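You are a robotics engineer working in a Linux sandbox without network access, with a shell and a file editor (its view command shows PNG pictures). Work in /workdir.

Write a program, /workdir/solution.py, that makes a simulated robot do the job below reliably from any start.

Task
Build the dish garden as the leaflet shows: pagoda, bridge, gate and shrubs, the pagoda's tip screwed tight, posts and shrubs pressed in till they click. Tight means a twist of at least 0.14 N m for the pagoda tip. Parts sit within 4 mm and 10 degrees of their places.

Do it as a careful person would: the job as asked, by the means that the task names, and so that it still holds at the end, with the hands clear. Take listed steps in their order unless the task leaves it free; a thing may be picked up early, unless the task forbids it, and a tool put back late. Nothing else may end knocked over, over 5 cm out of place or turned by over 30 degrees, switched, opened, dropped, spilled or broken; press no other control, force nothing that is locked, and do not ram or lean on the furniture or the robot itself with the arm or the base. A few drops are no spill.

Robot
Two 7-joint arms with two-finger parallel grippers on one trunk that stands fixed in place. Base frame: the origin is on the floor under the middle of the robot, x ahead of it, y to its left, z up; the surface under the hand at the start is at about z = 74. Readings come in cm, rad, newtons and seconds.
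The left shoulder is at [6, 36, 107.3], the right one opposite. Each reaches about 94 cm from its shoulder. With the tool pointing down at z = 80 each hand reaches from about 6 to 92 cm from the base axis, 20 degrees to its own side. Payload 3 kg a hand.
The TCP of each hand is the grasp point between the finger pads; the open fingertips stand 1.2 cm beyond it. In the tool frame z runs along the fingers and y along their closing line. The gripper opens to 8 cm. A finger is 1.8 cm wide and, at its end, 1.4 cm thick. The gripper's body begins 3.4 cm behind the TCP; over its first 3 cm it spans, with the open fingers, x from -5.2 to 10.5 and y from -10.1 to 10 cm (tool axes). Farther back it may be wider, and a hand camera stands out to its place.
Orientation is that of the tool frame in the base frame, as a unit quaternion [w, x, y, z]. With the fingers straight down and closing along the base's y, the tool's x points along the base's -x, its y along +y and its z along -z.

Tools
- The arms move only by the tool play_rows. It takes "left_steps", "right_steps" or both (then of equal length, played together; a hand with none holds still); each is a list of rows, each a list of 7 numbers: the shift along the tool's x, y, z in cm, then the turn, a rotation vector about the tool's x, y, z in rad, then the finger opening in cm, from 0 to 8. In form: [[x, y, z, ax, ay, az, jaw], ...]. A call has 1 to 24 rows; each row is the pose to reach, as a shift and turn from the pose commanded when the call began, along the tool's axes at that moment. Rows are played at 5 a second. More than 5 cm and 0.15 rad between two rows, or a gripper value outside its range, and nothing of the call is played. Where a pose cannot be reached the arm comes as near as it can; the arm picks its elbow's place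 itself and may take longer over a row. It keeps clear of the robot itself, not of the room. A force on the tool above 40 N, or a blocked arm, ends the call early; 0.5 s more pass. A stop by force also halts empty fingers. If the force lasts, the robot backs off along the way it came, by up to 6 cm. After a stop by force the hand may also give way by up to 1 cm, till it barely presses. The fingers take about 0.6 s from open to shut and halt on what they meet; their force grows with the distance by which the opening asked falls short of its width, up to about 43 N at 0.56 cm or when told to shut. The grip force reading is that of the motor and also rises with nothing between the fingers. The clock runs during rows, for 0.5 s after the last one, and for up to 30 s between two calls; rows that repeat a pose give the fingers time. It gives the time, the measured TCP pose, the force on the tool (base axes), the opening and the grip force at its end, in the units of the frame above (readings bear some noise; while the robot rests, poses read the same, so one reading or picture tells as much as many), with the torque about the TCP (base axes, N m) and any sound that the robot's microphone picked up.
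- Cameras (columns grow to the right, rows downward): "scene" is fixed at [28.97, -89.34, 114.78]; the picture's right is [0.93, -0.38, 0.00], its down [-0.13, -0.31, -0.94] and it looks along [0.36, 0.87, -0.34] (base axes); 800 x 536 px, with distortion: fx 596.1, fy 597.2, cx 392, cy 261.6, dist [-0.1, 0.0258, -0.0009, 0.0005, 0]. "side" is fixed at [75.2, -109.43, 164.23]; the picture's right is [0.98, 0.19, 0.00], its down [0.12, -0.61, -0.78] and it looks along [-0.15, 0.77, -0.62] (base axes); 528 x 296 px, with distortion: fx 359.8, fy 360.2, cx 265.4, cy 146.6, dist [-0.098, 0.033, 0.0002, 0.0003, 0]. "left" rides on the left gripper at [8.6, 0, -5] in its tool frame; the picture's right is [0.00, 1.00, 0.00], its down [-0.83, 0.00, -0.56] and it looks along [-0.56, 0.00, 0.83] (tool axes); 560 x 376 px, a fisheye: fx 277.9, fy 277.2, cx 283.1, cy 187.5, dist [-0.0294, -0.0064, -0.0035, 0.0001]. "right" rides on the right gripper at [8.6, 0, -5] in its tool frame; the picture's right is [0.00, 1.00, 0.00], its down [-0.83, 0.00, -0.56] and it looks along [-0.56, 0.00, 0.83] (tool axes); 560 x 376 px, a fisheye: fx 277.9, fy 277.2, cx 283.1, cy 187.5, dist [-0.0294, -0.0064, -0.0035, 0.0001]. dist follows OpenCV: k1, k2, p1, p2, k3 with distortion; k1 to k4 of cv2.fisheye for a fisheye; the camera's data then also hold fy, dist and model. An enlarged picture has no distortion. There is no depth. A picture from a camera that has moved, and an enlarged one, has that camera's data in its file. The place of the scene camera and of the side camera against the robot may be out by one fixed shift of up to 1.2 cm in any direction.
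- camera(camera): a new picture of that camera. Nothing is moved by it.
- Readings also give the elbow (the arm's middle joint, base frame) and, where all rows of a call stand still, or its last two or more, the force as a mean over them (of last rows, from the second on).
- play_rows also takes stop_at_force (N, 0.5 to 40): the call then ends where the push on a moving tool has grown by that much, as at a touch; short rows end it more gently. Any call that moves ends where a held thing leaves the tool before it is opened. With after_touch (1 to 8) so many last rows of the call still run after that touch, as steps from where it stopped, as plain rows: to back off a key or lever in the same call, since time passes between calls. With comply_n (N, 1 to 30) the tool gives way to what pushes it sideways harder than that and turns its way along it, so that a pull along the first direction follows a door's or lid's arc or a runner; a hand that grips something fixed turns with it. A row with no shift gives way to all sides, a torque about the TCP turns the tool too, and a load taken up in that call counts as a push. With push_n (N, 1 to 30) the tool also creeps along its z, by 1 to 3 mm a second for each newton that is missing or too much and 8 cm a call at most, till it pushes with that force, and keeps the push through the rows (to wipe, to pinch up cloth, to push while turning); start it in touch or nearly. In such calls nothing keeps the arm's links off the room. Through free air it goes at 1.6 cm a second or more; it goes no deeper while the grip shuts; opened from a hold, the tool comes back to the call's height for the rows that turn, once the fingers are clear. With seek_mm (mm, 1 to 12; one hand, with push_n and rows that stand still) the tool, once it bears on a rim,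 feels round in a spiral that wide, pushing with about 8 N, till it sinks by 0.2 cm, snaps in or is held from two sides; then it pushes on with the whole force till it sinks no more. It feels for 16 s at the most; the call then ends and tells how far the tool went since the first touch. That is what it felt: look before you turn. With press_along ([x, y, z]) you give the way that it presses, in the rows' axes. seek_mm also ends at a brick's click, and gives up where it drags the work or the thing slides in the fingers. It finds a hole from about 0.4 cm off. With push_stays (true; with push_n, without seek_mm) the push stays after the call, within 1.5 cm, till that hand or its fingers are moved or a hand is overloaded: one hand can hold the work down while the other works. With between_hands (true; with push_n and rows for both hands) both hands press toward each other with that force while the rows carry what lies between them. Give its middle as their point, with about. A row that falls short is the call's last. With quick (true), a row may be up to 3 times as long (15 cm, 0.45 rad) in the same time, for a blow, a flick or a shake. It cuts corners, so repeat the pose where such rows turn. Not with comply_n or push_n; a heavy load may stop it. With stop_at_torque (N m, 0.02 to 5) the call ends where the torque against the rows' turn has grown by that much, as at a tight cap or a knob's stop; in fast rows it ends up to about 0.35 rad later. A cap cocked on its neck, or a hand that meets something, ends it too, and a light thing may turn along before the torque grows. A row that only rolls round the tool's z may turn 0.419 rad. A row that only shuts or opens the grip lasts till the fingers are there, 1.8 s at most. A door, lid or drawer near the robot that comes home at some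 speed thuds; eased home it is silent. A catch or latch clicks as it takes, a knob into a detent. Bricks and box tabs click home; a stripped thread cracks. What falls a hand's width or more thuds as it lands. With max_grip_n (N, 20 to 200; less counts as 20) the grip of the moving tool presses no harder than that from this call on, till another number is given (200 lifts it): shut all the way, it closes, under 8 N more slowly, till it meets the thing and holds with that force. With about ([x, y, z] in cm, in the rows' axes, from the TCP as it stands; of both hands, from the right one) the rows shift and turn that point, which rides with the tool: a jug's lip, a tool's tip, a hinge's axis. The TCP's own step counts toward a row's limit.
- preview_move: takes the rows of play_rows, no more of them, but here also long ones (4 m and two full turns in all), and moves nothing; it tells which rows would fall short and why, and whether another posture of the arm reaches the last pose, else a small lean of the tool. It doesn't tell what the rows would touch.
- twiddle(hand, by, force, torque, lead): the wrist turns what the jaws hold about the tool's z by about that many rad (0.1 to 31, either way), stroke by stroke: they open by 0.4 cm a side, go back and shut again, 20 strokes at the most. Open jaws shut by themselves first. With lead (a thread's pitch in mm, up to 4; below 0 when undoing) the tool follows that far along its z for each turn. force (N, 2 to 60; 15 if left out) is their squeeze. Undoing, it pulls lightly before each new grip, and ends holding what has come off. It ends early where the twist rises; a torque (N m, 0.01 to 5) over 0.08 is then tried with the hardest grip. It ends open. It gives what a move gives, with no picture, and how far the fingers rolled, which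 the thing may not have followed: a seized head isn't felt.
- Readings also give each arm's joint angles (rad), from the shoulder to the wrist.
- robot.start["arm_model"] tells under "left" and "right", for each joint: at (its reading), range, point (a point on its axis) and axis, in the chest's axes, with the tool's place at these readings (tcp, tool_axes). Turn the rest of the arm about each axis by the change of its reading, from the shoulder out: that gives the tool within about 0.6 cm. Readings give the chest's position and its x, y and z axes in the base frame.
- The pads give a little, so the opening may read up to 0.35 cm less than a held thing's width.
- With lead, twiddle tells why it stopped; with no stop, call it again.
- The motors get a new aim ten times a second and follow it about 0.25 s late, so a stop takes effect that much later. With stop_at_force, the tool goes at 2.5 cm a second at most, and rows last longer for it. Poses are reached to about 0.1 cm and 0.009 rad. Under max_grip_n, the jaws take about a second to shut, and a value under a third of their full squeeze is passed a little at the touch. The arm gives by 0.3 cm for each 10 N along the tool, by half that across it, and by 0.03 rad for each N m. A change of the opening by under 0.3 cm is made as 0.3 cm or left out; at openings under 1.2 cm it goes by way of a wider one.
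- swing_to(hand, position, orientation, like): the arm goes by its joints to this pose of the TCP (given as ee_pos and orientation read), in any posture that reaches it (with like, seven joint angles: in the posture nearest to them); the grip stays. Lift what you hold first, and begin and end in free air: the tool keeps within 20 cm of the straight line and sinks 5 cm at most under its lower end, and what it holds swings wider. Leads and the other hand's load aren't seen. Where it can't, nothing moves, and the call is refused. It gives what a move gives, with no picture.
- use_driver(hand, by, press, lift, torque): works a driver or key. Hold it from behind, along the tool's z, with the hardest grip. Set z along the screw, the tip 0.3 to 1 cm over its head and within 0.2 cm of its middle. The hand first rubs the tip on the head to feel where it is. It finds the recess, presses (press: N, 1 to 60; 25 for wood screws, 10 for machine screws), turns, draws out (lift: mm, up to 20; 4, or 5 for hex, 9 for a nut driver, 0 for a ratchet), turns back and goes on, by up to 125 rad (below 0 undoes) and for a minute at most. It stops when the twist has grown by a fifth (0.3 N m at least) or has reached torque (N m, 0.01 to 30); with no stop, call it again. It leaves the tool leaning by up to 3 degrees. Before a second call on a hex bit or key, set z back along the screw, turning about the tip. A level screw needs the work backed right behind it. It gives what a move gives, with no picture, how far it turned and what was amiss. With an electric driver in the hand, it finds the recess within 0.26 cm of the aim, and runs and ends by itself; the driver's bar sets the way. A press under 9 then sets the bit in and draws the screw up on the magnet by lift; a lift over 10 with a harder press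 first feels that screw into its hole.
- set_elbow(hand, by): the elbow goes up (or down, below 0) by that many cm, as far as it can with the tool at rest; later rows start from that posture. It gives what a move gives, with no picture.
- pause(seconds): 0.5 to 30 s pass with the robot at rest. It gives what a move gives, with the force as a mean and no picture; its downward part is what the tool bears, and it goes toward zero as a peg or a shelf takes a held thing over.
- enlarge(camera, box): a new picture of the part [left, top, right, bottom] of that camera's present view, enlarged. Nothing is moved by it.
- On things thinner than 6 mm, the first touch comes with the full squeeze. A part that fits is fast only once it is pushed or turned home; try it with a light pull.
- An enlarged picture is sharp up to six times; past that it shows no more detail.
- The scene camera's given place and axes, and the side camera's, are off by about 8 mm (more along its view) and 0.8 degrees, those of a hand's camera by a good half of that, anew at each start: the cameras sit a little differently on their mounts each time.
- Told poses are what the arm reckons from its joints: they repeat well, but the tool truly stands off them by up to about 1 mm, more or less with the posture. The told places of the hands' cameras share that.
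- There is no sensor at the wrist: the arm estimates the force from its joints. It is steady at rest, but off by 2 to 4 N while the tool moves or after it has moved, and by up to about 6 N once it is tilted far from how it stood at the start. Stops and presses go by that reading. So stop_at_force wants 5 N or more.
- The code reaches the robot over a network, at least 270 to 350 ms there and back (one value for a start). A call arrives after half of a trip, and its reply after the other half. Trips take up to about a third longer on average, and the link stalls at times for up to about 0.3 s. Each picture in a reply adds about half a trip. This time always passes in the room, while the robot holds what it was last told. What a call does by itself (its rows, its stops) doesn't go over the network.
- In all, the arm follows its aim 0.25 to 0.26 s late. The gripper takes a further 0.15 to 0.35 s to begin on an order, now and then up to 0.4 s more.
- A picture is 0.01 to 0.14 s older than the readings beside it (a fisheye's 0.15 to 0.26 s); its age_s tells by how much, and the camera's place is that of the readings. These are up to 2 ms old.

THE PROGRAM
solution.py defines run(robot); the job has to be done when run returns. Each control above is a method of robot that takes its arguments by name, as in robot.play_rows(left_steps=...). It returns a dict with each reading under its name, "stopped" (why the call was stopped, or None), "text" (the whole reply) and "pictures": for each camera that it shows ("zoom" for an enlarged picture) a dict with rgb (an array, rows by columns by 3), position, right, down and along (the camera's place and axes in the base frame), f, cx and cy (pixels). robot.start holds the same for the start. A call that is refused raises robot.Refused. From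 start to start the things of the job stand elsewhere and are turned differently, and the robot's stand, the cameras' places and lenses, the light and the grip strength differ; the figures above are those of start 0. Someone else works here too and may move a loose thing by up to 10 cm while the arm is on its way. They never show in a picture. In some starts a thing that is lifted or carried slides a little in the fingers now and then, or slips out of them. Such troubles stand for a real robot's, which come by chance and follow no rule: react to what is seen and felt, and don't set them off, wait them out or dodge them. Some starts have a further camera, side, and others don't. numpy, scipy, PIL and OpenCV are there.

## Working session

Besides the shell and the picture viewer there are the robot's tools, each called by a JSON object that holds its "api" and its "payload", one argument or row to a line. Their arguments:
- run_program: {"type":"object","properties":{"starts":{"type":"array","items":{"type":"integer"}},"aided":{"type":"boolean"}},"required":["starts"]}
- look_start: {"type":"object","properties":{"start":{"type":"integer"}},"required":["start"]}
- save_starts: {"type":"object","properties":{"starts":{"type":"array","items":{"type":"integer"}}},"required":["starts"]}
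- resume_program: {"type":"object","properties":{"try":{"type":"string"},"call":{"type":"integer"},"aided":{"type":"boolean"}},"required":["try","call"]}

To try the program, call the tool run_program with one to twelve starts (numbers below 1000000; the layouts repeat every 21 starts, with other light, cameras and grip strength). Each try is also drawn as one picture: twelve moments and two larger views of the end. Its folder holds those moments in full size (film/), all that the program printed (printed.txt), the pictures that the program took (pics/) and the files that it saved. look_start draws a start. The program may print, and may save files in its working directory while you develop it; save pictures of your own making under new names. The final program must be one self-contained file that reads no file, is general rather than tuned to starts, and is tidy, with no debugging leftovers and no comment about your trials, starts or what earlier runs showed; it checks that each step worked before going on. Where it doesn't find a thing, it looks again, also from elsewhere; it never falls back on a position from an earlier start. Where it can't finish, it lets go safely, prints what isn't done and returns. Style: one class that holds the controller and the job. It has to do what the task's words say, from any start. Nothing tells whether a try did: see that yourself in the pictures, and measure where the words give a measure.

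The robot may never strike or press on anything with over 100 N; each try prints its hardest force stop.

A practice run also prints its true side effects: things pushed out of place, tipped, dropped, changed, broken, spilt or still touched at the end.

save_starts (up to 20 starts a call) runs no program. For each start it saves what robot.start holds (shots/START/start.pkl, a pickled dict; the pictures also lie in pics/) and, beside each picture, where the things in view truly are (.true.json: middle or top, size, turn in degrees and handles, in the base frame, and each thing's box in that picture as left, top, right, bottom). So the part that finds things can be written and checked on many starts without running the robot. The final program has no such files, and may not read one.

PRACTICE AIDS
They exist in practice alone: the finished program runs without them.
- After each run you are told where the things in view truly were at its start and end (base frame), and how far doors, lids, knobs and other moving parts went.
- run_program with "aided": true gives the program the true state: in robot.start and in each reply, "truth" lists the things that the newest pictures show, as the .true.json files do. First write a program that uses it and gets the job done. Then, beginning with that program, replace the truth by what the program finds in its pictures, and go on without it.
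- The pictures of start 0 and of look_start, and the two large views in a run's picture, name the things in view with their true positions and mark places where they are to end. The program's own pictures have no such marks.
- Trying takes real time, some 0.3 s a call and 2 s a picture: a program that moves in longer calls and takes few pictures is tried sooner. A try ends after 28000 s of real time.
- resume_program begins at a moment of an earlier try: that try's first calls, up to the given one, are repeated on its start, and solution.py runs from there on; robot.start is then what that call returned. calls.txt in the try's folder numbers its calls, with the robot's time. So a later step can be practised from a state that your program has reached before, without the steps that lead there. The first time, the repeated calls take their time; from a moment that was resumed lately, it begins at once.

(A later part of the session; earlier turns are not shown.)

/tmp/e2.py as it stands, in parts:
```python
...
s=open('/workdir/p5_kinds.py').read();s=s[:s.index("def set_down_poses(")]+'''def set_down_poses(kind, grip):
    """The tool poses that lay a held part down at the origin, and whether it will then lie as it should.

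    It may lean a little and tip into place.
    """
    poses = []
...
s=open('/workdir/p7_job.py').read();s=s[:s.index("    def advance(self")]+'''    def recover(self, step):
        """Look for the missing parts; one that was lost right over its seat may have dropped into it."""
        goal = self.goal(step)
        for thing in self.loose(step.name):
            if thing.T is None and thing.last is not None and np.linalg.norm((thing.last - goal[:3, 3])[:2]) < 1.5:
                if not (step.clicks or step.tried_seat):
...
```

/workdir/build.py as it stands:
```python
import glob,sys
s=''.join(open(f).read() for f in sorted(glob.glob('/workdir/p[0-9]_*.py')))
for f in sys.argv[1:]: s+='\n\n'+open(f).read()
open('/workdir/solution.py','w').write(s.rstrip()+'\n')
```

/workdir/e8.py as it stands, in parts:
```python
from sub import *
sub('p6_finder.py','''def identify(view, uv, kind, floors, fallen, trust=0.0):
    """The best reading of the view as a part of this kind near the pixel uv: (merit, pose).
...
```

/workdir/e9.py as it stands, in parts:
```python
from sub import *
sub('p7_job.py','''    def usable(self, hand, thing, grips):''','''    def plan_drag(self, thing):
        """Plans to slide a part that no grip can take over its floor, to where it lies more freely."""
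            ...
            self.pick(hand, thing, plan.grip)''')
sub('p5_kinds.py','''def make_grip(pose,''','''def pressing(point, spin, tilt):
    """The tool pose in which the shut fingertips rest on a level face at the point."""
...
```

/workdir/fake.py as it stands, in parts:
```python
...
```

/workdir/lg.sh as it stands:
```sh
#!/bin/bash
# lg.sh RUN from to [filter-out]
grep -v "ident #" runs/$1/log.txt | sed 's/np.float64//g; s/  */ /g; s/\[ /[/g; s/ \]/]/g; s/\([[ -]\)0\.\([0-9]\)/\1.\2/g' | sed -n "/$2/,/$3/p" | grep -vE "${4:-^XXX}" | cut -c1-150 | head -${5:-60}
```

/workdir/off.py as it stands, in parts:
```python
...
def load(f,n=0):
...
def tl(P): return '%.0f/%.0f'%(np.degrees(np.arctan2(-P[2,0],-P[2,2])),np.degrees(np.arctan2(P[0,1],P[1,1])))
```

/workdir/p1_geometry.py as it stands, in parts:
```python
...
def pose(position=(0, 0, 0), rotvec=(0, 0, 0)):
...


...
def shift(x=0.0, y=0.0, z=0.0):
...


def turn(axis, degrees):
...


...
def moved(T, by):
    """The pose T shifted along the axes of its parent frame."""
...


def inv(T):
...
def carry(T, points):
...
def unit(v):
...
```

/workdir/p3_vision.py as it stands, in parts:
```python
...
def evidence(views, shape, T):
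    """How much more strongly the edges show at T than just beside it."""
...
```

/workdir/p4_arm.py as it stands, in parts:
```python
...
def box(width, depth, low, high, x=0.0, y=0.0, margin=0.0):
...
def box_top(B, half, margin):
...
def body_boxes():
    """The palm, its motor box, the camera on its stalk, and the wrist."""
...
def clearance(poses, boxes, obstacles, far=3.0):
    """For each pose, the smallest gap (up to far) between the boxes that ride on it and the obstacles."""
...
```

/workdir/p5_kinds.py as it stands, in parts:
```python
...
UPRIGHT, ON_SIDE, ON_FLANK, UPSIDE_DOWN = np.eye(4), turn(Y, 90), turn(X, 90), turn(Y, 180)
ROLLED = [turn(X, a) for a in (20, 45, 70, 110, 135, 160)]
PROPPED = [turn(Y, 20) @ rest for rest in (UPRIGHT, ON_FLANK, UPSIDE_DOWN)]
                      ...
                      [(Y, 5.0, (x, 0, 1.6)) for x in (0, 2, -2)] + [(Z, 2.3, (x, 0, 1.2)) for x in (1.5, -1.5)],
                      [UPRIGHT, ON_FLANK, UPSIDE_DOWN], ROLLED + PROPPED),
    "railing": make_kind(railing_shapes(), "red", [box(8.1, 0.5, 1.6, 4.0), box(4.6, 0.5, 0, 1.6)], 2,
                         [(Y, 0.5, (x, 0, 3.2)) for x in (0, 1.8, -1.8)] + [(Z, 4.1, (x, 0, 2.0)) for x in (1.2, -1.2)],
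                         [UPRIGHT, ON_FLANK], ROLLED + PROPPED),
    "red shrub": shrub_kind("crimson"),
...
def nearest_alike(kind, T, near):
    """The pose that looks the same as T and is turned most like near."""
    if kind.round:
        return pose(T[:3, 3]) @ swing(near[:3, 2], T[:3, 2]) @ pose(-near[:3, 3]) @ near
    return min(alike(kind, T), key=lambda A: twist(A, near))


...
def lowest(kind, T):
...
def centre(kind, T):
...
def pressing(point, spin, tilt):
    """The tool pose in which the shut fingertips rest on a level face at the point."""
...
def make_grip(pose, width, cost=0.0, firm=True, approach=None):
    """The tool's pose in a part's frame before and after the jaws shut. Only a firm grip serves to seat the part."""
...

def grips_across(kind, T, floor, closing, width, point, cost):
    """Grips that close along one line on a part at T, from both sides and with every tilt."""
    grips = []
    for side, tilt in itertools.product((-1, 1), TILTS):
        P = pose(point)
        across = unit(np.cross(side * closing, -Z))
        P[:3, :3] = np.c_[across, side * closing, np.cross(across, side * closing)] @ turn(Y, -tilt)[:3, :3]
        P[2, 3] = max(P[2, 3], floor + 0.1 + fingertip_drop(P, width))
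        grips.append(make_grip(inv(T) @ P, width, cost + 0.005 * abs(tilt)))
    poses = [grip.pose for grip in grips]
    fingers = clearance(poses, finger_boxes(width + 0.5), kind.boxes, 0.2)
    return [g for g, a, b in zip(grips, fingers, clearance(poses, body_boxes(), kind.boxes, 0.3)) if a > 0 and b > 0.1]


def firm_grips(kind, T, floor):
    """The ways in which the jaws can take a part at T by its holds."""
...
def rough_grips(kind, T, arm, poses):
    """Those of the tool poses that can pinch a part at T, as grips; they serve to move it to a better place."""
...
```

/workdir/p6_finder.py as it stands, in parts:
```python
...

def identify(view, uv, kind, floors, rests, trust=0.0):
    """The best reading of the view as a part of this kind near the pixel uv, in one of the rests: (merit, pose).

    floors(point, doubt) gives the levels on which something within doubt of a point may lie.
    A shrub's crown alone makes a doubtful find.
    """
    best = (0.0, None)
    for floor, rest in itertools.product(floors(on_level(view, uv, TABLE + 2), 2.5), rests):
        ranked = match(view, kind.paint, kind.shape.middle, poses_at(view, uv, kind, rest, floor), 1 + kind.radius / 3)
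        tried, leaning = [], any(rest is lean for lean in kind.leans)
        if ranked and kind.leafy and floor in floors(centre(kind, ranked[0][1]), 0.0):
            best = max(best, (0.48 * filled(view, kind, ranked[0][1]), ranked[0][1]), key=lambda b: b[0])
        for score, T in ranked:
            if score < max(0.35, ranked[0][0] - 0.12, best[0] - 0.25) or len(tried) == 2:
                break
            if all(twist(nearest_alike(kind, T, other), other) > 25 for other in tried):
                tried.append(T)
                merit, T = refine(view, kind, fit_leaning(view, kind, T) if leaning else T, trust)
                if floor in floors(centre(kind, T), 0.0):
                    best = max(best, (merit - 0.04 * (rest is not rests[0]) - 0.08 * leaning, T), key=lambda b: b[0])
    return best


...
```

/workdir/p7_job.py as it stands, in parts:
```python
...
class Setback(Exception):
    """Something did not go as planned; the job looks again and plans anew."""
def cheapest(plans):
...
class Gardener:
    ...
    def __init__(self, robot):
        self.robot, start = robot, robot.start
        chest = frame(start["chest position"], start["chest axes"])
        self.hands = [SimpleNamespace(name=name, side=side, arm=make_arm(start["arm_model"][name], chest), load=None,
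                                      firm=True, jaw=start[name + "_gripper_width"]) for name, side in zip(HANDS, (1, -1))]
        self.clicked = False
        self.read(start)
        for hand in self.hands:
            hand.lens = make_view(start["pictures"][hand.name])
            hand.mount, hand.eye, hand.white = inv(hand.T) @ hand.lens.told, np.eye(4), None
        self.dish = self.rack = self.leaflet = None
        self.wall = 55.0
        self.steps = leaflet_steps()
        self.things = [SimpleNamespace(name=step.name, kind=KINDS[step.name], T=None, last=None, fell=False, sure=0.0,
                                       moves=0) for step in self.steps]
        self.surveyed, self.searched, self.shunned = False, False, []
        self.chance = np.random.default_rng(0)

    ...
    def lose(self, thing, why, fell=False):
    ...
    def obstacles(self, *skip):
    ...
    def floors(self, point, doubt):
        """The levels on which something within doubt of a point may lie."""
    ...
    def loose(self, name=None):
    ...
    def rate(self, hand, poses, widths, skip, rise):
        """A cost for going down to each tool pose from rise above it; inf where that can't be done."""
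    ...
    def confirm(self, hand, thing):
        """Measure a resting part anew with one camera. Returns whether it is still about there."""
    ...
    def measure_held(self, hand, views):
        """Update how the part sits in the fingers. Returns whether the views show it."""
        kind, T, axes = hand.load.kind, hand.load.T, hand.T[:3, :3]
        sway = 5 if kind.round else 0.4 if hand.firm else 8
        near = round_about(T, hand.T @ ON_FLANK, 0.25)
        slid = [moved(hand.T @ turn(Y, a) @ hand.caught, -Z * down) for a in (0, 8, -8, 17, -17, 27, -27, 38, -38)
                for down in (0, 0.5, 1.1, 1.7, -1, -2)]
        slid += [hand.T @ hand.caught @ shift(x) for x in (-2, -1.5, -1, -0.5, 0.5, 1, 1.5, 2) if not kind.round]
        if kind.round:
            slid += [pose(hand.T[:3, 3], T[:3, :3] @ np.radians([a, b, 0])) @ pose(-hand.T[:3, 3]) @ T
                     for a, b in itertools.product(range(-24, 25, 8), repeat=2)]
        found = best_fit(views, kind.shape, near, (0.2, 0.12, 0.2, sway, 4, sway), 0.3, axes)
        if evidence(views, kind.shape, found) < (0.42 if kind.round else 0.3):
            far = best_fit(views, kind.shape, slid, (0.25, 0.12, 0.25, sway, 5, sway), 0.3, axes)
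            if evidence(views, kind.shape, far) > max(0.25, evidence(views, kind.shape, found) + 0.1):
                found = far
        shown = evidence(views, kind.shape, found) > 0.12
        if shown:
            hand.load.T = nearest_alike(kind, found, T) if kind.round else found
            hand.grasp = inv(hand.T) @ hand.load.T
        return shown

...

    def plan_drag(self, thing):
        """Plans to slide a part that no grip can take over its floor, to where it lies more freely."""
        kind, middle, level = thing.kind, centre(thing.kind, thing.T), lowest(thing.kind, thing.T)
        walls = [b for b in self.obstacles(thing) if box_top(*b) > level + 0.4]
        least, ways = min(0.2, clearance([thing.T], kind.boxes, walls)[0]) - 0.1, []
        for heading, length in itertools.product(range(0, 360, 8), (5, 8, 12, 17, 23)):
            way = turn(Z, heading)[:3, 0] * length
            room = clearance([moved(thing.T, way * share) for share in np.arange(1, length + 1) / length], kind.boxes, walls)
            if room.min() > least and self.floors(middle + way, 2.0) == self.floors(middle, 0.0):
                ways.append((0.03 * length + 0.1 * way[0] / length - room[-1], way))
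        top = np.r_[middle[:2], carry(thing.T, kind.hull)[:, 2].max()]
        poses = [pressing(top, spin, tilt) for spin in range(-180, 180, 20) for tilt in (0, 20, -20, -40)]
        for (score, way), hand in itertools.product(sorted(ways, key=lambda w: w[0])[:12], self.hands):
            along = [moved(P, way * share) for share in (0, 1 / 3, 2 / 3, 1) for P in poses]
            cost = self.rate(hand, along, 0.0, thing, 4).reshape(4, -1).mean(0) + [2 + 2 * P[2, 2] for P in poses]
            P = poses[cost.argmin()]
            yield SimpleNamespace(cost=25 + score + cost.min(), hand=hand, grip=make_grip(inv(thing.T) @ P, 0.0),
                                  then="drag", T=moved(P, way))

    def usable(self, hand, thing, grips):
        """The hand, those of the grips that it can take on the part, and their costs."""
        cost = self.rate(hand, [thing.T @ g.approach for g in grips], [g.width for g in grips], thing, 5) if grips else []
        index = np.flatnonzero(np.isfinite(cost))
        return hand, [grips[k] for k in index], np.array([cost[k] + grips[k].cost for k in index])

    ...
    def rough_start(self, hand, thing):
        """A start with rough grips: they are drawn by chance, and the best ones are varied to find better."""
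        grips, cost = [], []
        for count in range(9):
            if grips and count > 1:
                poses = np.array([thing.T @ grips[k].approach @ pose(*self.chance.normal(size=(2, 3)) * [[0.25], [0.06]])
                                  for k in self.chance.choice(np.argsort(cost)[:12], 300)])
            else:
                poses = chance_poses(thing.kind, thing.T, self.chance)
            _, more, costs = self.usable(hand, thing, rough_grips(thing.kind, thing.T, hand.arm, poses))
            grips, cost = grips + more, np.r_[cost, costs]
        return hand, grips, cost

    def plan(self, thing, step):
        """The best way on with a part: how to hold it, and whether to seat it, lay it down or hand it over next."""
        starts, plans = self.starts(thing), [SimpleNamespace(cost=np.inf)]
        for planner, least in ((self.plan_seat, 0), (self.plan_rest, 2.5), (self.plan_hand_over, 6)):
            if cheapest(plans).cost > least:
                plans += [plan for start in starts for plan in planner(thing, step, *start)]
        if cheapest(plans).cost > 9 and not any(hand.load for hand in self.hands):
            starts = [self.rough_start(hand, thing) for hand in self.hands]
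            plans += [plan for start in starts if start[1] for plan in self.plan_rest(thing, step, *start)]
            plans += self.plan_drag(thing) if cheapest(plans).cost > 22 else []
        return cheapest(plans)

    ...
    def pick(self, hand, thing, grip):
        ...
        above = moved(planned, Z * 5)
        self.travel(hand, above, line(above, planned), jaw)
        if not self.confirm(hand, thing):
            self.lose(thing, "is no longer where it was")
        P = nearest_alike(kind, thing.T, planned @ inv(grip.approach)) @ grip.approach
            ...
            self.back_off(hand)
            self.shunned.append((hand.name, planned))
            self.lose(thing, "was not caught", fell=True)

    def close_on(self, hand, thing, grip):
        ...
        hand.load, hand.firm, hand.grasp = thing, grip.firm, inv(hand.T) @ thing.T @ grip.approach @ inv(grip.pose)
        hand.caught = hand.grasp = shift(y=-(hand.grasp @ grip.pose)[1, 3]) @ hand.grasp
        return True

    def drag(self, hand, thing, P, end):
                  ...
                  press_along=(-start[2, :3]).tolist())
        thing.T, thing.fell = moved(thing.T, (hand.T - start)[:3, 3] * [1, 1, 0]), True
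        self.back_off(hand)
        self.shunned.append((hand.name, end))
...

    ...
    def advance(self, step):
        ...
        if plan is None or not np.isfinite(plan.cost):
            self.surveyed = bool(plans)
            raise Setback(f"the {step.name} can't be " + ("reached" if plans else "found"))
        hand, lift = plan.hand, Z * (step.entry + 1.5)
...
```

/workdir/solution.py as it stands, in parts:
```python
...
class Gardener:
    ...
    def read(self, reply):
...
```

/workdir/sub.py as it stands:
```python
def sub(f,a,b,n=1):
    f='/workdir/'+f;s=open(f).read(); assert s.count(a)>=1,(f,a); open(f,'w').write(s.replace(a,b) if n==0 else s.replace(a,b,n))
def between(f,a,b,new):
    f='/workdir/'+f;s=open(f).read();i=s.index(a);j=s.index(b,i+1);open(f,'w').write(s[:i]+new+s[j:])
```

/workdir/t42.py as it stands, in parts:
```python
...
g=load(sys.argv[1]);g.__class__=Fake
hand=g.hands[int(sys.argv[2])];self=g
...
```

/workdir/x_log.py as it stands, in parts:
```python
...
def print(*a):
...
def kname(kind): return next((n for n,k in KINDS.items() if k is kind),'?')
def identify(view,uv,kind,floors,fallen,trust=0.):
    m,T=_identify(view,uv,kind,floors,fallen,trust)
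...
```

```bash
cd /workdir && cat > e10.py <<'E'
from sub import *
sub('p5_kinds.py','[UPRIGHT, ON_FLANK], ROLLED + PROPPED),','[UPRIGHT, ON_FLANK, UPSIDE_DOWN], ROLLED + PROPPED),')
sub('p5_kinds.py','''    return [g for g, a, b in zip(grips, fingers, clearance(poses, body_boxes(), kind.boxes, 0.3)) if a > 0 and b > 0.1]
''','''    return [g for g, a, b in zip(grips, fingers, clearance(poses, body_boxes(), kind.boxes, 0.3))
            if a > 0 and b > 0.1 and between_pads(kind, g.pose)]
''')
sub('p5_kinds.py','''def grips_across(''','''def between_pads(kind, P):
    x, _, z = carry(inv(P), kind.core).T
    return ((np.abs(x) < 0.8) & (np.abs(z) < 1.1)).sum() > 5


def grips_across(''')
sub('p6_finder.py','''def identify(view,''','''def edge_on(view, kind, T):
    """Whether the view shows a thin part only by its edge, which does not tell which way up it is."""
    return np.ptp(kind.hull[:, 1]) < 1 and abs(unit(centre(kind, T) - view.T[:3, 3]) @ T[:3, 1]) < 0.25


def identify(view,''')
sub('p6_finder.py','''                if floor in floors(centre(kind, T), 0.0):
                    best = max(best, (merit - 0.04 * (rest is not rests[0]) - 0.08 * leaning, T), key=lambda b: b[0])''',
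'''                merit -= 0.04 * (rest is not rests[0]) + 0.08 * leaning + 0.3 * edge_on(view, kind, T)
                if floor in floors(centre(kind, T), 0.0):
                    best = max(best, (merit, T), key=lambda b: b[0])''')
sub('p7_job.py','''        if not self.confirm(hand, thing):
            self.lose(thing, "did not stay as it was put down", fell=True)''','''        if not self.confirm(hand, thing) or thing.sure <= thing.kind.proof:
            self.lose(thing, "may not lie as it was put down", fell=True)''')
sub('p7_job.py','''        if kind.round:
            slid += [''','''        slid += [T @ pose(kind.shape.middle) @ turn(X, 180) @ pose(-kind.shape.middle)] * kind.long
        if kind.round:
            slid += [''')
sub('p7_job.py','''        if evidence(views, kind.shape, found) < (0.42 if kind.round else 0.3):''','''        shows = [evidence([view], kind.shape, found) for view in views]
        if min(shows) < 0.12 or evidence(views, kind.shape, found) < (0.42 if kind.round else 0.3):''')
sub('p7_job.py','''            _, more, costs = self.usable(hand, thing, rough_grips(thing.kind, thing.T, hand.arm, poses))
''','''            more = [grip for grip in rough_grips(thing.kind, thing.T, hand.arm, poses)
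                    if clearance([thing.T @ grip.approach], [box(1.8, grip.width, -1.4, 1.1)], others)[0] > 0]
            _, more, costs = self.usable(hand, thing, more)
''')
sub('p7_job.py','''        grips, cost = [], []
        for count in range(9):''','''        grips, cost, others = [], [], self.obstacles(thing)
        for count in range(9):''')
sub('p7_job.py','moves=0) for step','moves=0, fumbles=0) for step')
sub('p7_job.py','''            plans += self.plan_drag(thing) if cheapest(plans).cost > 22 else []
''','''        if cheapest(plans).cost > 22 - 10 * thing.fumbles and not held:
            plans += self.plan_drag(thing)
''')
sub('p7_job.py','''        if cheapest(plans).cost > 9 and not any(hand.load for hand in self.hands):''','''        held = any(hand.load for hand in self.hands)
        if cheapest(plans).cost > 9 and not held:''')
sub('p7_job.py','''            yield SimpleNamespace(cost=25 + score + cost.min(), hand=hand, grip=make_grip(inv(thing.T) @ P, 0.0),
                                  then="drag", T=moved(P, way))''','''            yield SimpleNamespace(cost=25 - 10 * thing.fumbles + score + cost.min(), hand=hand,
                                  grip=make_grip(inv(thing.T) @ P, 0.0), then="drag", T=moved(P, way))''')
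sub('p7_job.py','''            self.shunned.append((hand.name, planned))
''','''            self.shunned.append((hand.name, planned))
            thing.fumbles += 1
''')
sub('p7_job.py','''        thing.T, thing.fell = moved(thing.T, (hand.T - start)[:3, 3] * [1, 1, 0]), True
''','''        thing.T, thing.fell, thing.fumbles = moved(thing.T, (hand.T - start)[:3, 3] * [1, 1, 0]), True, 0
''')
sub('p7_job.py','''        hand.caught = hand.grasp = shift(y=-(hand.grasp @ grip.pose)[1, 3]) @ hand.grasp
''','''        hand.caught = hand.grasp = shift(y=-(hand.grasp @ grip.pose)[1, 3]) @ hand.grasp
        thing.fumbles = 0
''')
sub('p7_job.py','''            self.surveyed = bool(plans)
            raise Setback(f"the {step.name} can't be " + ("reached" if plans else "found"))''','''            self.surveyed, self.searched = bool(plans), False
            for thing in things or self.loose():
                thing.sure, thing.fell = 0.0, True
            raise Setback(f"the {step.name} can't be " + ("reached" if plans else "found"))''')
sub('p7_job.py','''        """Plans to slide a part that no grip can take over its floor, to where it lies more freely."""''','''        """Plans to slide a part that the jaws can't get hold of along its floor, to where it lies more freely."""''')
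sub('p7_job.py','''how to hold it, and whether to seat it, lay it down or hand it over next."""''','''how to hold it, and whether to seat it, lay it down, hand it over or drag it."""''')
E
python3 e10.py; python3 t48.py; ./lg.sh 040_start86 "== .*green shrub" "== .*post" " reg \|held\|withdraw" 44; ./lg.sh 040_start86 "== #586" "== .*lintel" " reg \|held\|TRUTH" 40 | tail -28
```

```text
84 354 372 railing [68.003 25.516 76.834] plan 21.90 left w2.5 -1/-62 rest False [-21.692  -4.614   1.023] 8s
84 354 500 railing [68.003 25.516 76.834] plan 21.90 left w2.5 -1/-62 rest False [-21.692  -4.614   1.023] 8s
85 321 321 railing [73.469 14.895 74.232] plan 23.50 left w0.0 0/80 drag True [-22.944  -1.604   0.   ] 6s
85 321 500 railing [73.469 14.895 74.232] plan 23.50 left w0.0 0/80 drag True [-22.944  -1.604   0.   ] 5s
89 350 350 railing [73.782 16.954 77.968] plan 22.85 left w0.0 -20/-60 drag True [6.784 4.239 0.   ] 11s
89 387 400 railing [72.914 16.855 76.182] plan inf 0s
93 374 380 railing [81.92  17.925 75.811] plan 20.40 left w2.0 11/61 rest False [-33.848 -18.483   2.231] 6s
93 374 500 railing [81.92  17.925 75.811] plan 20.56 left w2.0 17/67 rest False [-33.947 -18.452   2.355] 7s
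== #444 t1155 green shrub plan 7.61 left w4.0 -8/-89 rest -7/33 [39.07 3.08 76.58] ROUGH 12.6s
== #444 t1155 green shrub plan 3.14 left w4.5 -0/114 rest 0/30 [48.07 -3.62 75.89] 2.7s
 confirm #446 green shrub .99 d [.09 -.04 0.] .4
 TRUTH #450 green shrub [66.5 50.2 79.9] -23.0 90
 held #451 True l .60 w 3.88 d(tool) [-.01 -.07 -.01] [0. -.7 -.58]
 plan 3.13 left w3.9 -0/113 rest -1/31 [48.08 -3.57 75.84] 1.5s
 TRUTH #452 green shrub [47.4 -3.1 80.] 60.0 91
 TRUTH #453 green shrub [47.2 -3. 76.7] 60.0 90
 TRUTH #455 green shrub [47.2 -3. 75.9] 60.0 90
 confirm #457 green shrub .99 d [.01 .12 0.] .1
== #457 t1203 green shrub plan 7.59 left w4.0 -11/-85 rest -11/36 [39.08 9.08 76.68] ROUGH 13.0s
== #457 t1203 green shrub plan 1.07 left w4.5 -53/30 seat 37/90 .5s
 confirm #459 green shrub .98 d [.08 -.06 -0.] .2
 TRUTH #463 green shrub [47.2 -3. 79.9] 60.0 90
 held #464 True l .84 w 3.99 d(tool) [-.01 .01 -.01] [.13 -.06 -.1]
 plan .17 left w4.0 -53/30 seat 37/90 .0s
 TRUTH #465 green shrub [63.7 18.3 92.5] 43.0 27
 TRUTH #466 green shrub [76.8 12.2 81.9] -1.0 0
 reg l .36 [.05 .09 -.06] | r .57 [.01 0. .02] ang 129
 held #468 True l .47 r .47 w 3.99 d(tool) [.01 -.13 -.13] [.52 -.4 -.39]
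 lower left .18 [-.02 -0.] calls 2 F [1. 2.9 0.]
 #473 l [76.97 11.94 80.26] F [6.6 1.8 -2.1] w 3.99 | | snap
 press True calls 2 [.04 -.04 -.18]
 TRUTH #474 green shrub [77. 12. 79.1] -1.0 0
 reg l .49 [.06 .11 -.08] | r .52 [.02 -0. .01] ang 102
 check #477 True ev .60 fill .90 .86 [.03 -.03 .01] .6
== #477 t1264 green shrub plan 7.84 left w4.0 -17/-85 rest -8/35 [39.15 3.04 76.] ROUGH 14.9s
 confirm #480 green shrub .28 d [-.93 .1 0.] 16.4
 reident green shrub .46 [68.15 20.03 77.07] tilt 180
 LOSE #480 green shrub [69.33 18.73 76.12]
Trying again: the green shrub is no longer where it was.
 find_parts #492 [('green shrub', np.float32(0.46))]
== #492 t1326 green shrub plan 8.21 left w4.0 -15/-102 rest -19/50 [39.35 2.85 76.82] ROUGH 14.5s
 confirm #494 green shrub .17 d [-.27 -.1 -0.] 18.3
 reident green shrub .45 [67.98 20.08 77.07] tilt 180
 LOSE #494 green shrub [69.61 18.57 76.12]
Trying again: the green shrub is no longer where it was.
 TRUTH #495 gate post [67.5 36.7 79.2] 90.0 0
 TRUTH #495 gate post [67.4 30.7 79.2] 90.0 0
 find_parts #507 [('green shrub', np.float32(0.45))]
== #507 t1390 green shrub plan 8.32 left w4.0 -19/-98 rest -25/55 [39.45 2.7 76.75] ROUGH 16.7s
 confirm #509 green shrub .16 d [-.88 1.1 0.] 18.8
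 reident green shrub .45 [68.69 20.11 77.07] tilt 180
 LOSE #509 green shrub [70.1 18.62 76.12]
 TRUTH #606 gate post [70.6 12. 80.5] 133.0 0
 reg l .51 [0. .01 -.02] | r .55 [-.01 -.01 -.01] ang 81
 check #609 True ev .43 fill .98 .98 [.02 0. -.01] .2
== #609 t1722 post plan 8.66 left w2.5 8/68 rest 4/-46 [37.86 2.35 76.15] ROUGH 8.4s
 confirm #611 post .83 d [-.88 -.89 0.] 18.4
 TRUTH #614 gate post [70.8 18.8 77.] 153.0 50
 TRUTH #615 gate post [70.7 18.9 82.] 153.0 50
 held #616 False l .05 w 1.4 d(tool) [0. 0. 0.] [0. 0. 0.]
 plan 2.96 left w1.4 8/86 rest 4/-46 [37.9 2.36 76.01] ROUGH 1.7s
 TRUTH #617 gate post [39.7 3. 91.9] -75.0 56
 TRUTH #618 gate post [38.3 2.2 81.3] -70.0 54
 TRUTH #621 gate post [38.8 2.4 74.7] -44.0 90
 confirm #623 post .99 d [.64 -.54 0.] 13.5
== #623 t1770 post plan .85 right w1.5 28/133 seat -62/-135 .6s
 confirm #628 post 1.00 d [.08 .02 0.] .2
 TRUTH #632 gate post [38.8 2.4 78.7] -43.0 90
 held #633 True r .48 w 1.33 d(tool) [.01 .06 -.07] [-.15 -.09 -.27]
 plan .49 right w1.3 28/134 seat -62/-135 .0s
 TRUTH #634 gate post [50.1 6.8 86.4] -78.0 60
 DROP #634 post [49.96 6.88 86.51]
 TRUTH #635 gate post [56.2 4.8 74.8] 89.0 90
 #635 r [50.77 7.76 87.82] F [-3.2 .2 1.] w 2.83 | | thud
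 LOSE #636 post [49.96 6.86 86.5]
Trying again: the post slipped out of the fingers.
 withdraw right 2
 confirm #640 post .11 d [-.38 .96 -0.] 6.0
 reident post .00
 confirm #641 post .09 d [-.14 .2 0.] 6.0
```

```bash
cd /workdir && sed -i 's/def identify(view,uv,kind,floors,fallen,trust=0.)/def identify(view,uv,kind,floors,fallen,trust=0.)/' x_log.py && python3 build.py x_log.py x_res.py && python3 -c "import ast;ast.parse(open('solution.py').read())"
```

```text
(no output)
```

{"api": "resume_program", "payload": {
  "try": "040_start84",
  "call": 343,
  "aided": true
}}

```text
start 84: the program ran to its end; ended at 1047 s after 63 calls; force stops 0; side effects: none; picture: runs/045_start84/film.png
truly, at the start (base frame, cm): garden dish middle [68.6, -2.3, 82.4], turned -91.0 degrees; pagoda plinth middle [64.4, -32.6, 75.7], turned 146.0 degrees; large roof middle [90.1, -35.1, 75.0], turned 176.0 degrees; large storey middle [75.7, -33.7, 74.9], turned -83.0 degrees; medium roof middle [45.0, -28.3, 74.9], turned -12.0 degrees; small storey middle [40.7, -6.8, 74.8], turned -167.0 degrees; small roof middle [69.0, -45.3, 74.8], turned -165.0 degrees; bridge railing middle [67.4, 39.1, 78.0], turned -97.0 degrees; bridge railing middle [66.0, 28.2, 78.0], turned -97.0 degrees; bridge deck middle [47.7, -20.8, 75.2], turned 177.0 degrees; gate lintel middle [49.7, -0.1, 74.7], turned 164.0 degrees; pagoda tip middle [72.2, -23.3, 75.1], turned 1.0 degrees; gate post middle [60.3, 38.5, 79.2], turned 83.0 degrees; gate post middle [59.5, 32.5, 79.2], turned 83.0 degrees; green shrub middle [90.1, 25.0, 75.9], turned 106.0 degrees; red shrub middle [56.6, 41.1, 76.3], turned -148.0 degrees
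truly, at the end (base frame, cm): garden dish middle [68.6, -2.3, 82.4], turned -91.0 degrees; pagoda plinth middle [72.4, -10.9, 78.9], turned -91.0 degrees; large roof middle [72.4, -10.9, 81.6], turned 89.0 degrees; large storey middle [72.4, -10.9, 83.6], turned -91.0 degrees; medium roof middle [72.4, -10.9, 85.4], turned 89.0 degrees; small storey middle [72.4, -10.9, 87.2], turned -91.0 degrees; small roof middle [72.4, -10.9, 88.8], turned -91.0 degrees; bridge railing middle [66.8, -1.2, 80.2], turned -90.0 degrees; bridge railing middle [63.4, -1.1, 80.2], turned 90.0 degrees; bridge deck middle [65.1, -1.2, 78.4], turned -91.0 degrees; gate lintel middle [49.7, -0.1, 74.7], turned 164.0 degrees; pagoda tip middle [72.4, -10.9, 91.5], turned -90.0 degrees; gate post middle [60.2, 38.5, 79.2], turned 83.0 degrees; gate post middle [59.5, 32.5, 79.2], turned 82.0 degrees; green shrub middle [90.1, 25.0, 75.9], turned 106.0 degrees; red shrub middle [56.6, 41.2, 76.3], turned -148.0 degrees
The dish garden is built.
END t 1046.4 calls 406 real 222
```

{"api": "resume_program", "payload": {
  "try": "040_start89",
  "call": 332,
  "aided": true
}}

```text
start 89: the program ran to its end; ended at 1457 s after 176 calls; force stops 0; side effects: none; picture: runs/046_start89/film.png
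truly, at the start (base frame, cm): garden dish middle [71.7, -9.9, 82.4], turned -88.0 degrees; pagoda plinth middle [51.3, -28.9, 75.7], turned 89.0 degrees; large roof middle [79.5, -59.2, 75.0], turned -92.0 degrees; large storey middle [91.0, -40.2, 74.9], turned -10.0 degrees; medium roof middle [72.2, -37.9, 74.9], turned -107.0 degrees; small storey middle [49.2, -44.0, 74.8], turned -23.0 degrees; small roof middle [70.0, -51.3, 74.8], turned 34.0 degrees; bridge railing middle [74.5, 28.0, 78.0], turned -90.0 degrees; bridge railing middle [74.5, 17.0, 78.0], turned -90.0 degrees; bridge deck middle [52.0, -16.6, 75.2], turned 66.0 degrees; gate lintel middle [47.7, 15.6, 74.7], turned -91.0 degrees; pagoda tip middle [48.2, 3.2, 75.1], turned 4.0 degrees; gate post middle [67.5, 26.5, 79.2], turned 90.0 degrees; gate post middle [67.5, 20.5, 79.2], turned 90.0 degrees; green shrub middle [71.9, 42.9, 75.9], turned -91.0 degrees; red shrub middle [81.0, 39.0, 75.9], turned 60.0 degrees
truly, at the end (base frame, cm): garden dish middle [71.7, -9.9, 82.4], turned -88.0 degrees; pagoda plinth middle [75.9, -18.2, 78.9], turned -178.0 degrees; large roof middle [75.9, -18.2, 81.6], turned -88.0 degrees; large storey middle [75.9, -18.2, 83.6], turned -178.0 degrees; medium roof middle [76.0, -18.2, 85.4], turned 91.0 degrees; small storey middle [75.9, -18.2, 87.2], turned -88.0 degrees; small roof middle [75.9, -18.2, 88.8], turned 92.0 degrees; bridge railing middle [66.3, -9.0, 80.2], turned -88.0 degrees; bridge railing middle [69.7, -8.9, 80.2], turned -88.0 degrees; bridge deck middle [68.1, -9.0, 78.4], turned 92.0 degrees; gate lintel middle [47.7, 15.6, 74.7], turned -91.0 degrees; pagoda tip middle [75.9, -18.3, 91.5], turned -137.0 degrees; gate post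 middle [68.4, 26.1, 79.2], turned 62.0 degrees; gate post middle [68.2, 20.1, 79.2], turned 59.0 degrees; green shrub middle [71.9, 42.9, 75.9], turned -91.0 degrees; red shrub middle [81.0, 39.0, 75.9], turned 60.0 degrees
Trying again: the railing did not follow the fingers.
Trying again: the railing was not caught.
The dish garden is built.
END t 1457.3 calls 508 real 747
```

{"api": "resume_program", "payload": {
  "try": "040_start93",
  "call": 354,
  "aided": true
}}

```text
start 93: the program ran to its end; ended at 1177 s after 101 calls; force stops 0; side effects: none; picture: runs/047_start93/film.png
truly, at the start (base frame, cm): garden dish middle [70.7, 1.7, 82.4], turned -95.0 degrees; pagoda plinth middle [78.6, -21.6, 75.7], turned -64.0 degrees; large roof middle [48.0, -9.9, 75.0], turned 175.0 degrees; large storey middle [64.8, -35.5, 74.9], turned 41.0 degrees; medium roof middle [54.7, -21.3, 74.9], turned -58.0 degrees; small storey middle [57.9, -30.5, 74.8], turned 175.0 degrees; small roof middle [75.4, -43.2, 74.8], turned -41.0 degrees; bridge railing middle [79.0, 38.0, 78.0], turned -90.0 degrees; bridge railing middle [79.0, 27.0, 78.0], turned -90.0 degrees; bridge deck middle [44.9, 3.2, 75.2], turned -6.0 degrees; gate lintel middle [54.1, 15.7, 74.7], turned 18.0 degrees; pagoda tip middle [64.0, -19.4, 75.1], turned -88.0 degrees; gate post middle [72.0, 36.5, 79.2], turned 90.0 degrees; gate post middle [72.0, 30.5, 79.2], turned 90.0 degrees; green shrub middle [83.8, 49.5, 75.9], turned -122.0 degrees; red shrub middle [91.6, 31.5, 75.9], turned -177.0 degrees
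truly, at the end (base frame, cm): garden dish middle [70.8, 1.7, 82.4], turned -95.0 degrees; pagoda plinth middle [73.9, -7.2, 78.9], turned 175.0 degrees; large roof middle [74.0, -7.2, 81.6], turned 84.0 degrees; large storey middle [73.9, -7.2, 83.6], turned -96.0 degrees; medium roof middle [74.0, -7.1, 85.4], turned 175.0 degrees; small storey middle [74.0, -7.1, 87.2], turned -95.0 degrees; small roof middle [73.9, -7.2, 88.8], turned -6.0 degrees; bridge railing middle [69.0, 2.8, 80.2], turned -96.0 degrees; bridge railing middle [65.6, 3.2, 80.2], turned -96.0 degrees; bridge deck middle [67.3, 2.9, 78.4], turned -96.0 degrees; gate lintel middle [54.1, 15.7, 74.7], turned 18.0 degrees; pagoda tip middle [73.9, -7.2, 91.5], turned -81.0 degrees; gate post middle [71.9, 36.5, 79.2], turned 90.0 degrees; gate post middle [71.9, 30.5, 79.2], turned 90.0 degrees; green shrub middle [83.8, 49.5, 75.9], turned -122.0 degrees; red shrub middle [91.6, 31.5, 75.9], turned -177.0 degrees
Trying again: the railing may not lie as it was put down.
The dish garden is built.
END t 1176.9 calls 455 real 334
```

```bash
cd /workdir; ./lg.sh 046_start89 "find_parts" "END" " reg \|find_parts\|withdraw\|held\|confirm\|reident\|check" 48 | cut -c1-110
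```

```text
 find_parts #352 [('railing', (0.5))]
== #352 t864 railing plan 22.23 left w0.0 0/-0 drag 0/0 [78.76 19.74 81.35] 12.4s
== #352 t864 railing plan 22.82 left w0.0 20/140 drag 20/140 [80.24 22.38 81.33] 11.4s
 TRUTH #355 bridge railing [71. 16.9 76.2] -89.0 90
 TRUTH #355 bridge railing [74.7 17.2 78.] -90.0 10
 LAG #355 left [78.79 19.76 77.62] 3.82 .5 [.21 1.02 .01 1.25 -.01 .87 .22]
 confirm #357 railing .06 d [.52 .35 0.] 13.7
 reident railing .08 [75.91 17.65 77.49] tilt 131
 LOSE #357 railing [78.8 19.77 78.07]
Trying again: the railing did not follow the fingers.
 confirm #359 railing .59 d [.44 .24 -0.] .1
 reident railing .35 [74.22 17.3 78.64] tilt 19
 find_parts #366 []
== #366 t937 railing plan .62 left w0.5 0/90 seat -0/88 .3s
== #366 t937 railing plan 25.26 left w0.0 -20/20 drag -20/20 [71.54 21.7 77.85] 5.5s
 confirm #369 railing .96 d [-.11 .01 0.] .6
 TRUTH #373 bridge railing [74.7 17.1 82.] -89.0 11
 held #374 True l .67 w .49 d(tool) [.11 .05 -.33] [-.18 1.51 .06]
 plan .24 left w0.5 -0/89 seat 1/88 .0s
 TRUTH #375 bridge railing [69.7 -9. 82.8] -89.0 1
 reg l .45 [-0. -.04 .02] | r .33 [.01 -.02 -0.] ang 98
 held #377 True l .64 r .26 w .49 d(tool) [-.05 -0. .29] [-.09 -.44 -.07]
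 lower left .01 [-.05 0.] calls 2 F [.8 .2 .4]
 TRUTH #384 bridge railing [69.7 -8.9 80.2] -88.0 0
 reg l .50 [-.06 -.03 .01] | r .31 [-.02 -.01 -.03] ang 86
 check #387 True ev .36 fill 1.00 1.00 [.01 -.01 .01] 1.0
== #387 t993 railing plan 24.55 left w0.0 -20/20 drag -20/20 [71.54 21.7 77.85] 5.5s
 TRUTH #390 bridge railing [71.2 21.2 76.2] -87.0 90
 confirm #392 railing .96 d [-.12 -.49 0.] 3.2
== #392 t1016 railing plan 24.00 left w0.0 -20/-0 drag -20/0 [71.06 16.18 77.85] 5.6s
 TRUTH #395 bridge railing [70.8 16.5 76.2] -88.0 90
 confirm #397 railing .97 d [-.02 .28 0.] 1.7
== #397 t1036 railing plan 24.89 left w0.0 -20/40 drag -20/40 [71.28 21.24 77.85] 5.6s
 TRUTH #400 bridge railing [71. 21.2 76.2] -88.0 90
 confirm #402 railing .97 d [-.02 -.32 0.] .9
== #402 t1057 railing plan 24.20 left w0.0 -20/20 drag -20/20 [70.89 15.97 77.85] 5.2s
 TRUTH #405 bridge railing [70.6 16.4 76.2] -89.0 90
 confirm #407 railing .92 d [.04 .1 0.] .7
== #407 t1076 railing plan 25.16 left w0.0 -20/0 drag -20/0 [71.47 28.28 77.85] 5.5s
 TRUTH #410 bridge railing [71.2 27.7 76.2] -88.0 90
 confirm #412 railing .93 d [-.08 -.44 0.] 1.0
== #412 t1095 railing plan 24.94 left w0.0 -20/-20 drag -20/-20 [71.71 22.88 77.85] 4.7s
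 TRUTH #415 bridge railing [71.4 23.4 76.2] -89.0 90
 confirm #417 railing .94 d [.03 .38 0.] 2.0
== #417 t1114 railing plan 24.34 left w0.0 20/180 drag 20/180 [71.04 15.41 77.85] 5.6s
 TRUTH #421 bridge railing [70.9 18.2 76.2] -93.0 90
 TRUTH #421 gate post [67.3 26.1 79.2] 90.0 0
 TRUTH #421 gate post [67.3 20.1 79.2] 90.0 0
```

```bash
cd /workdir && cat > e11.py <<'E'
from sub import *
between('p7_job.py','    def plan_drag(self, thing):','    def usable(self, hand, thing, grips):','''    def drag_ways(self, thing):
        """The shifts that a part is free to make along its floor, each with a cost for how it then lies."""
        kind, middle, level = thing.kind, centre(thing.kind, thing.T), lowest(thing.kind, thing.T)
        walls = [b for b in self.obstacles(thing) if box_top(*b) > level + 0.4]
        least, grips = min(0.2, clearance([thing.T], kind.boxes, walls)[0]) - 0.1, firm_grips(kind, thing.T, level)
        for heading, length in itertools.product(range(0, 360, 8), (3, 5, 8, 12, 17, 23)):
            way = turn(Z, heading)[:3, 0] * length
            room = clearance([moved(thing.T, way * share) for share in np.arange(1, length + 1) / length], kind.boxes, walls)
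            if room.min() > least and self.floors(middle + way, 1.5) == self.floors(middle, 0.0):
                poses, widths = [moved(thing.T @ grip.pose, way) for grip in grips], [grip.width for grip in grips]
                hold = min([8] + [self.rate(hand, poses, widths, thing, 5).min() for hand in self.hands if grips])
                yield way, hold - room[-1] + 0.03 * length + 0.1 * way[0] / length

    def plan_drag(self, thing):
        """Plans to slide a part that the jaws can't get hold of to where they can."""
        top = np.r_[centre(thing.kind, thing.T)[:2], carry(thing.T, thing.kind.hull)[:, 2].max()]
        poses = [pressing(top, spin, tilt) for spin in range(-180, 180, 20) for tilt in (0, 20, -20, -40)]
        for (way, score), hand in itertools.product(sorted(self.drag_ways(thing), key=lambda w: w[1])[:12], self.hands):
            along = [moved(P, way * share) for share in (0, 1 / 3, 2 / 3, 1) for P in poses]
            cost = self.rate(hand, along, 0.0, thing, 4).reshape(4, -1).mean(0) + [2 + 2 * P[2, 2] for P in poses]
            P = poses[cost.argmin()]
            yield SimpleNamespace(cost=18 - 8 * thing.fumbles + score + cost.min(), hand=hand,
                                  grip=make_grip(inv(thing.T) @ P, 0.0), then="drag", T=moved(P, way))

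''')
sub('p7_job.py','cheapest(plans).cost > 22 - 10 * thing.fumbles','cheapest(plans).cost > 15 - 8 * thing.fumbles')
E
cat sub.py | tail -8; python3 e11.py; python3 t48.py; cat > t50.py <<'E'
from fake import *
for n in (387,392,397,402,407,412):
    g=load('runs/046_start89/s%04d_adv.pk'%n);t=g.loose('railing')[0];step=next(s for s in g.steps if not s.done);t0=time.time();p=g.plan(t,step)
    print(n,carry(inv(g.rack),centre(t.kind,t.T)),p.cost,p.then,tl(p.T),carry(inv(g.rack),p.T[:3,3]),'%.0fs'%(time.time()-t0))
E
python3 t50.py
```

```text
def sub(f,a,b,n=1):
    f='/workdir/'+f;s=open(f).read(); assert s.count(a)>=1,(f,a); open(f,'w').write(s.replace(a,b) if n==0 else s.replace(a,b,n))
def between(f,a,b,new):
    f='/workdir/'+f;s=open(f).read();i=s.index(a);j=s.index(b,i+1);open(f,'w').write(s[:i]+new+s[j:])
84 354 372 railing [68.003 25.516 76.834] plan 21.90 left w2.5 -1/-62 rest False [-21.692  -4.614   1.023] 13s
84 354 500 railing [68.003 25.516 76.834] plan 21.90 left w2.5 -1/-62 rest False [-21.692  -4.614   1.023] 13s
85 321 321 railing [73.469 14.895 74.232] plan 17.10 left w0.0 0/80 drag True [-22.944  -1.604   0.   ] 7s
85 321 500 railing [73.469 14.895 74.232] plan 17.10 left w0.0 0/80 drag True [-22.944  -1.604   0.   ] 7s
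89 350 350 railing [73.782 16.954 77.968] plan 16.06 left w0.0 -20/0 drag True [-3.597 -3.473  0.   ] 15s
89 387 400 railing [72.914 16.855 76.182] plan inf 0s
93 374 380 railing [81.92  17.925 75.811] plan 20.40 left w2.0 11/61 rest False [-33.848 -18.483   2.231] 7s
93 374 500 railing [81.92  17.925 75.811] plan 20.56 left w2.0 17/67 rest False [-33.947 -18.452   2.355] 7s
387 [ 5.617 -4.236  2.188] 16.428213363103023 drag -20/20 [ 8.537 -4.982  3.855] 9s
392 [ 1.305 -4.03   2.188] 24.99615255070448 drag -20/20 [ 6.417 -4.181  3.855] 8s
397 [ 5.952 -4.424  2.188] 16.2043107461956 drag -20/20 [ 8.872 -5.17   3.856] 9s
402 [ 1.372 -4.171  2.189] 24.82879647695344 drag -20/20 [ 6.484 -4.322  3.856] 7s
407 [ 6.167 -4.57   2.189] 16.048686728940627 drag -20/20 [ 9.086 -5.316  3.857] 8s
412 [-5.28  -4.027  2.189] 17.512917659819585 drag -20/0 [-8.263 -3.923  3.858] 7s
```

```bash
cd /workdir && python3 - <<'E'
from sub import *
sub('p7_job.py','(3, 5, 8, 12, 17, 23)','(2, 3, 5, 8, 12, 17, 23)')
sub('x_drop.py','SEED=0','SEED=1')
E
python3 build.py x_log.py x_drop.py && python3 -c "import ast;ast.parse(open('solution.py').read())"
```

```text
(no output)
```

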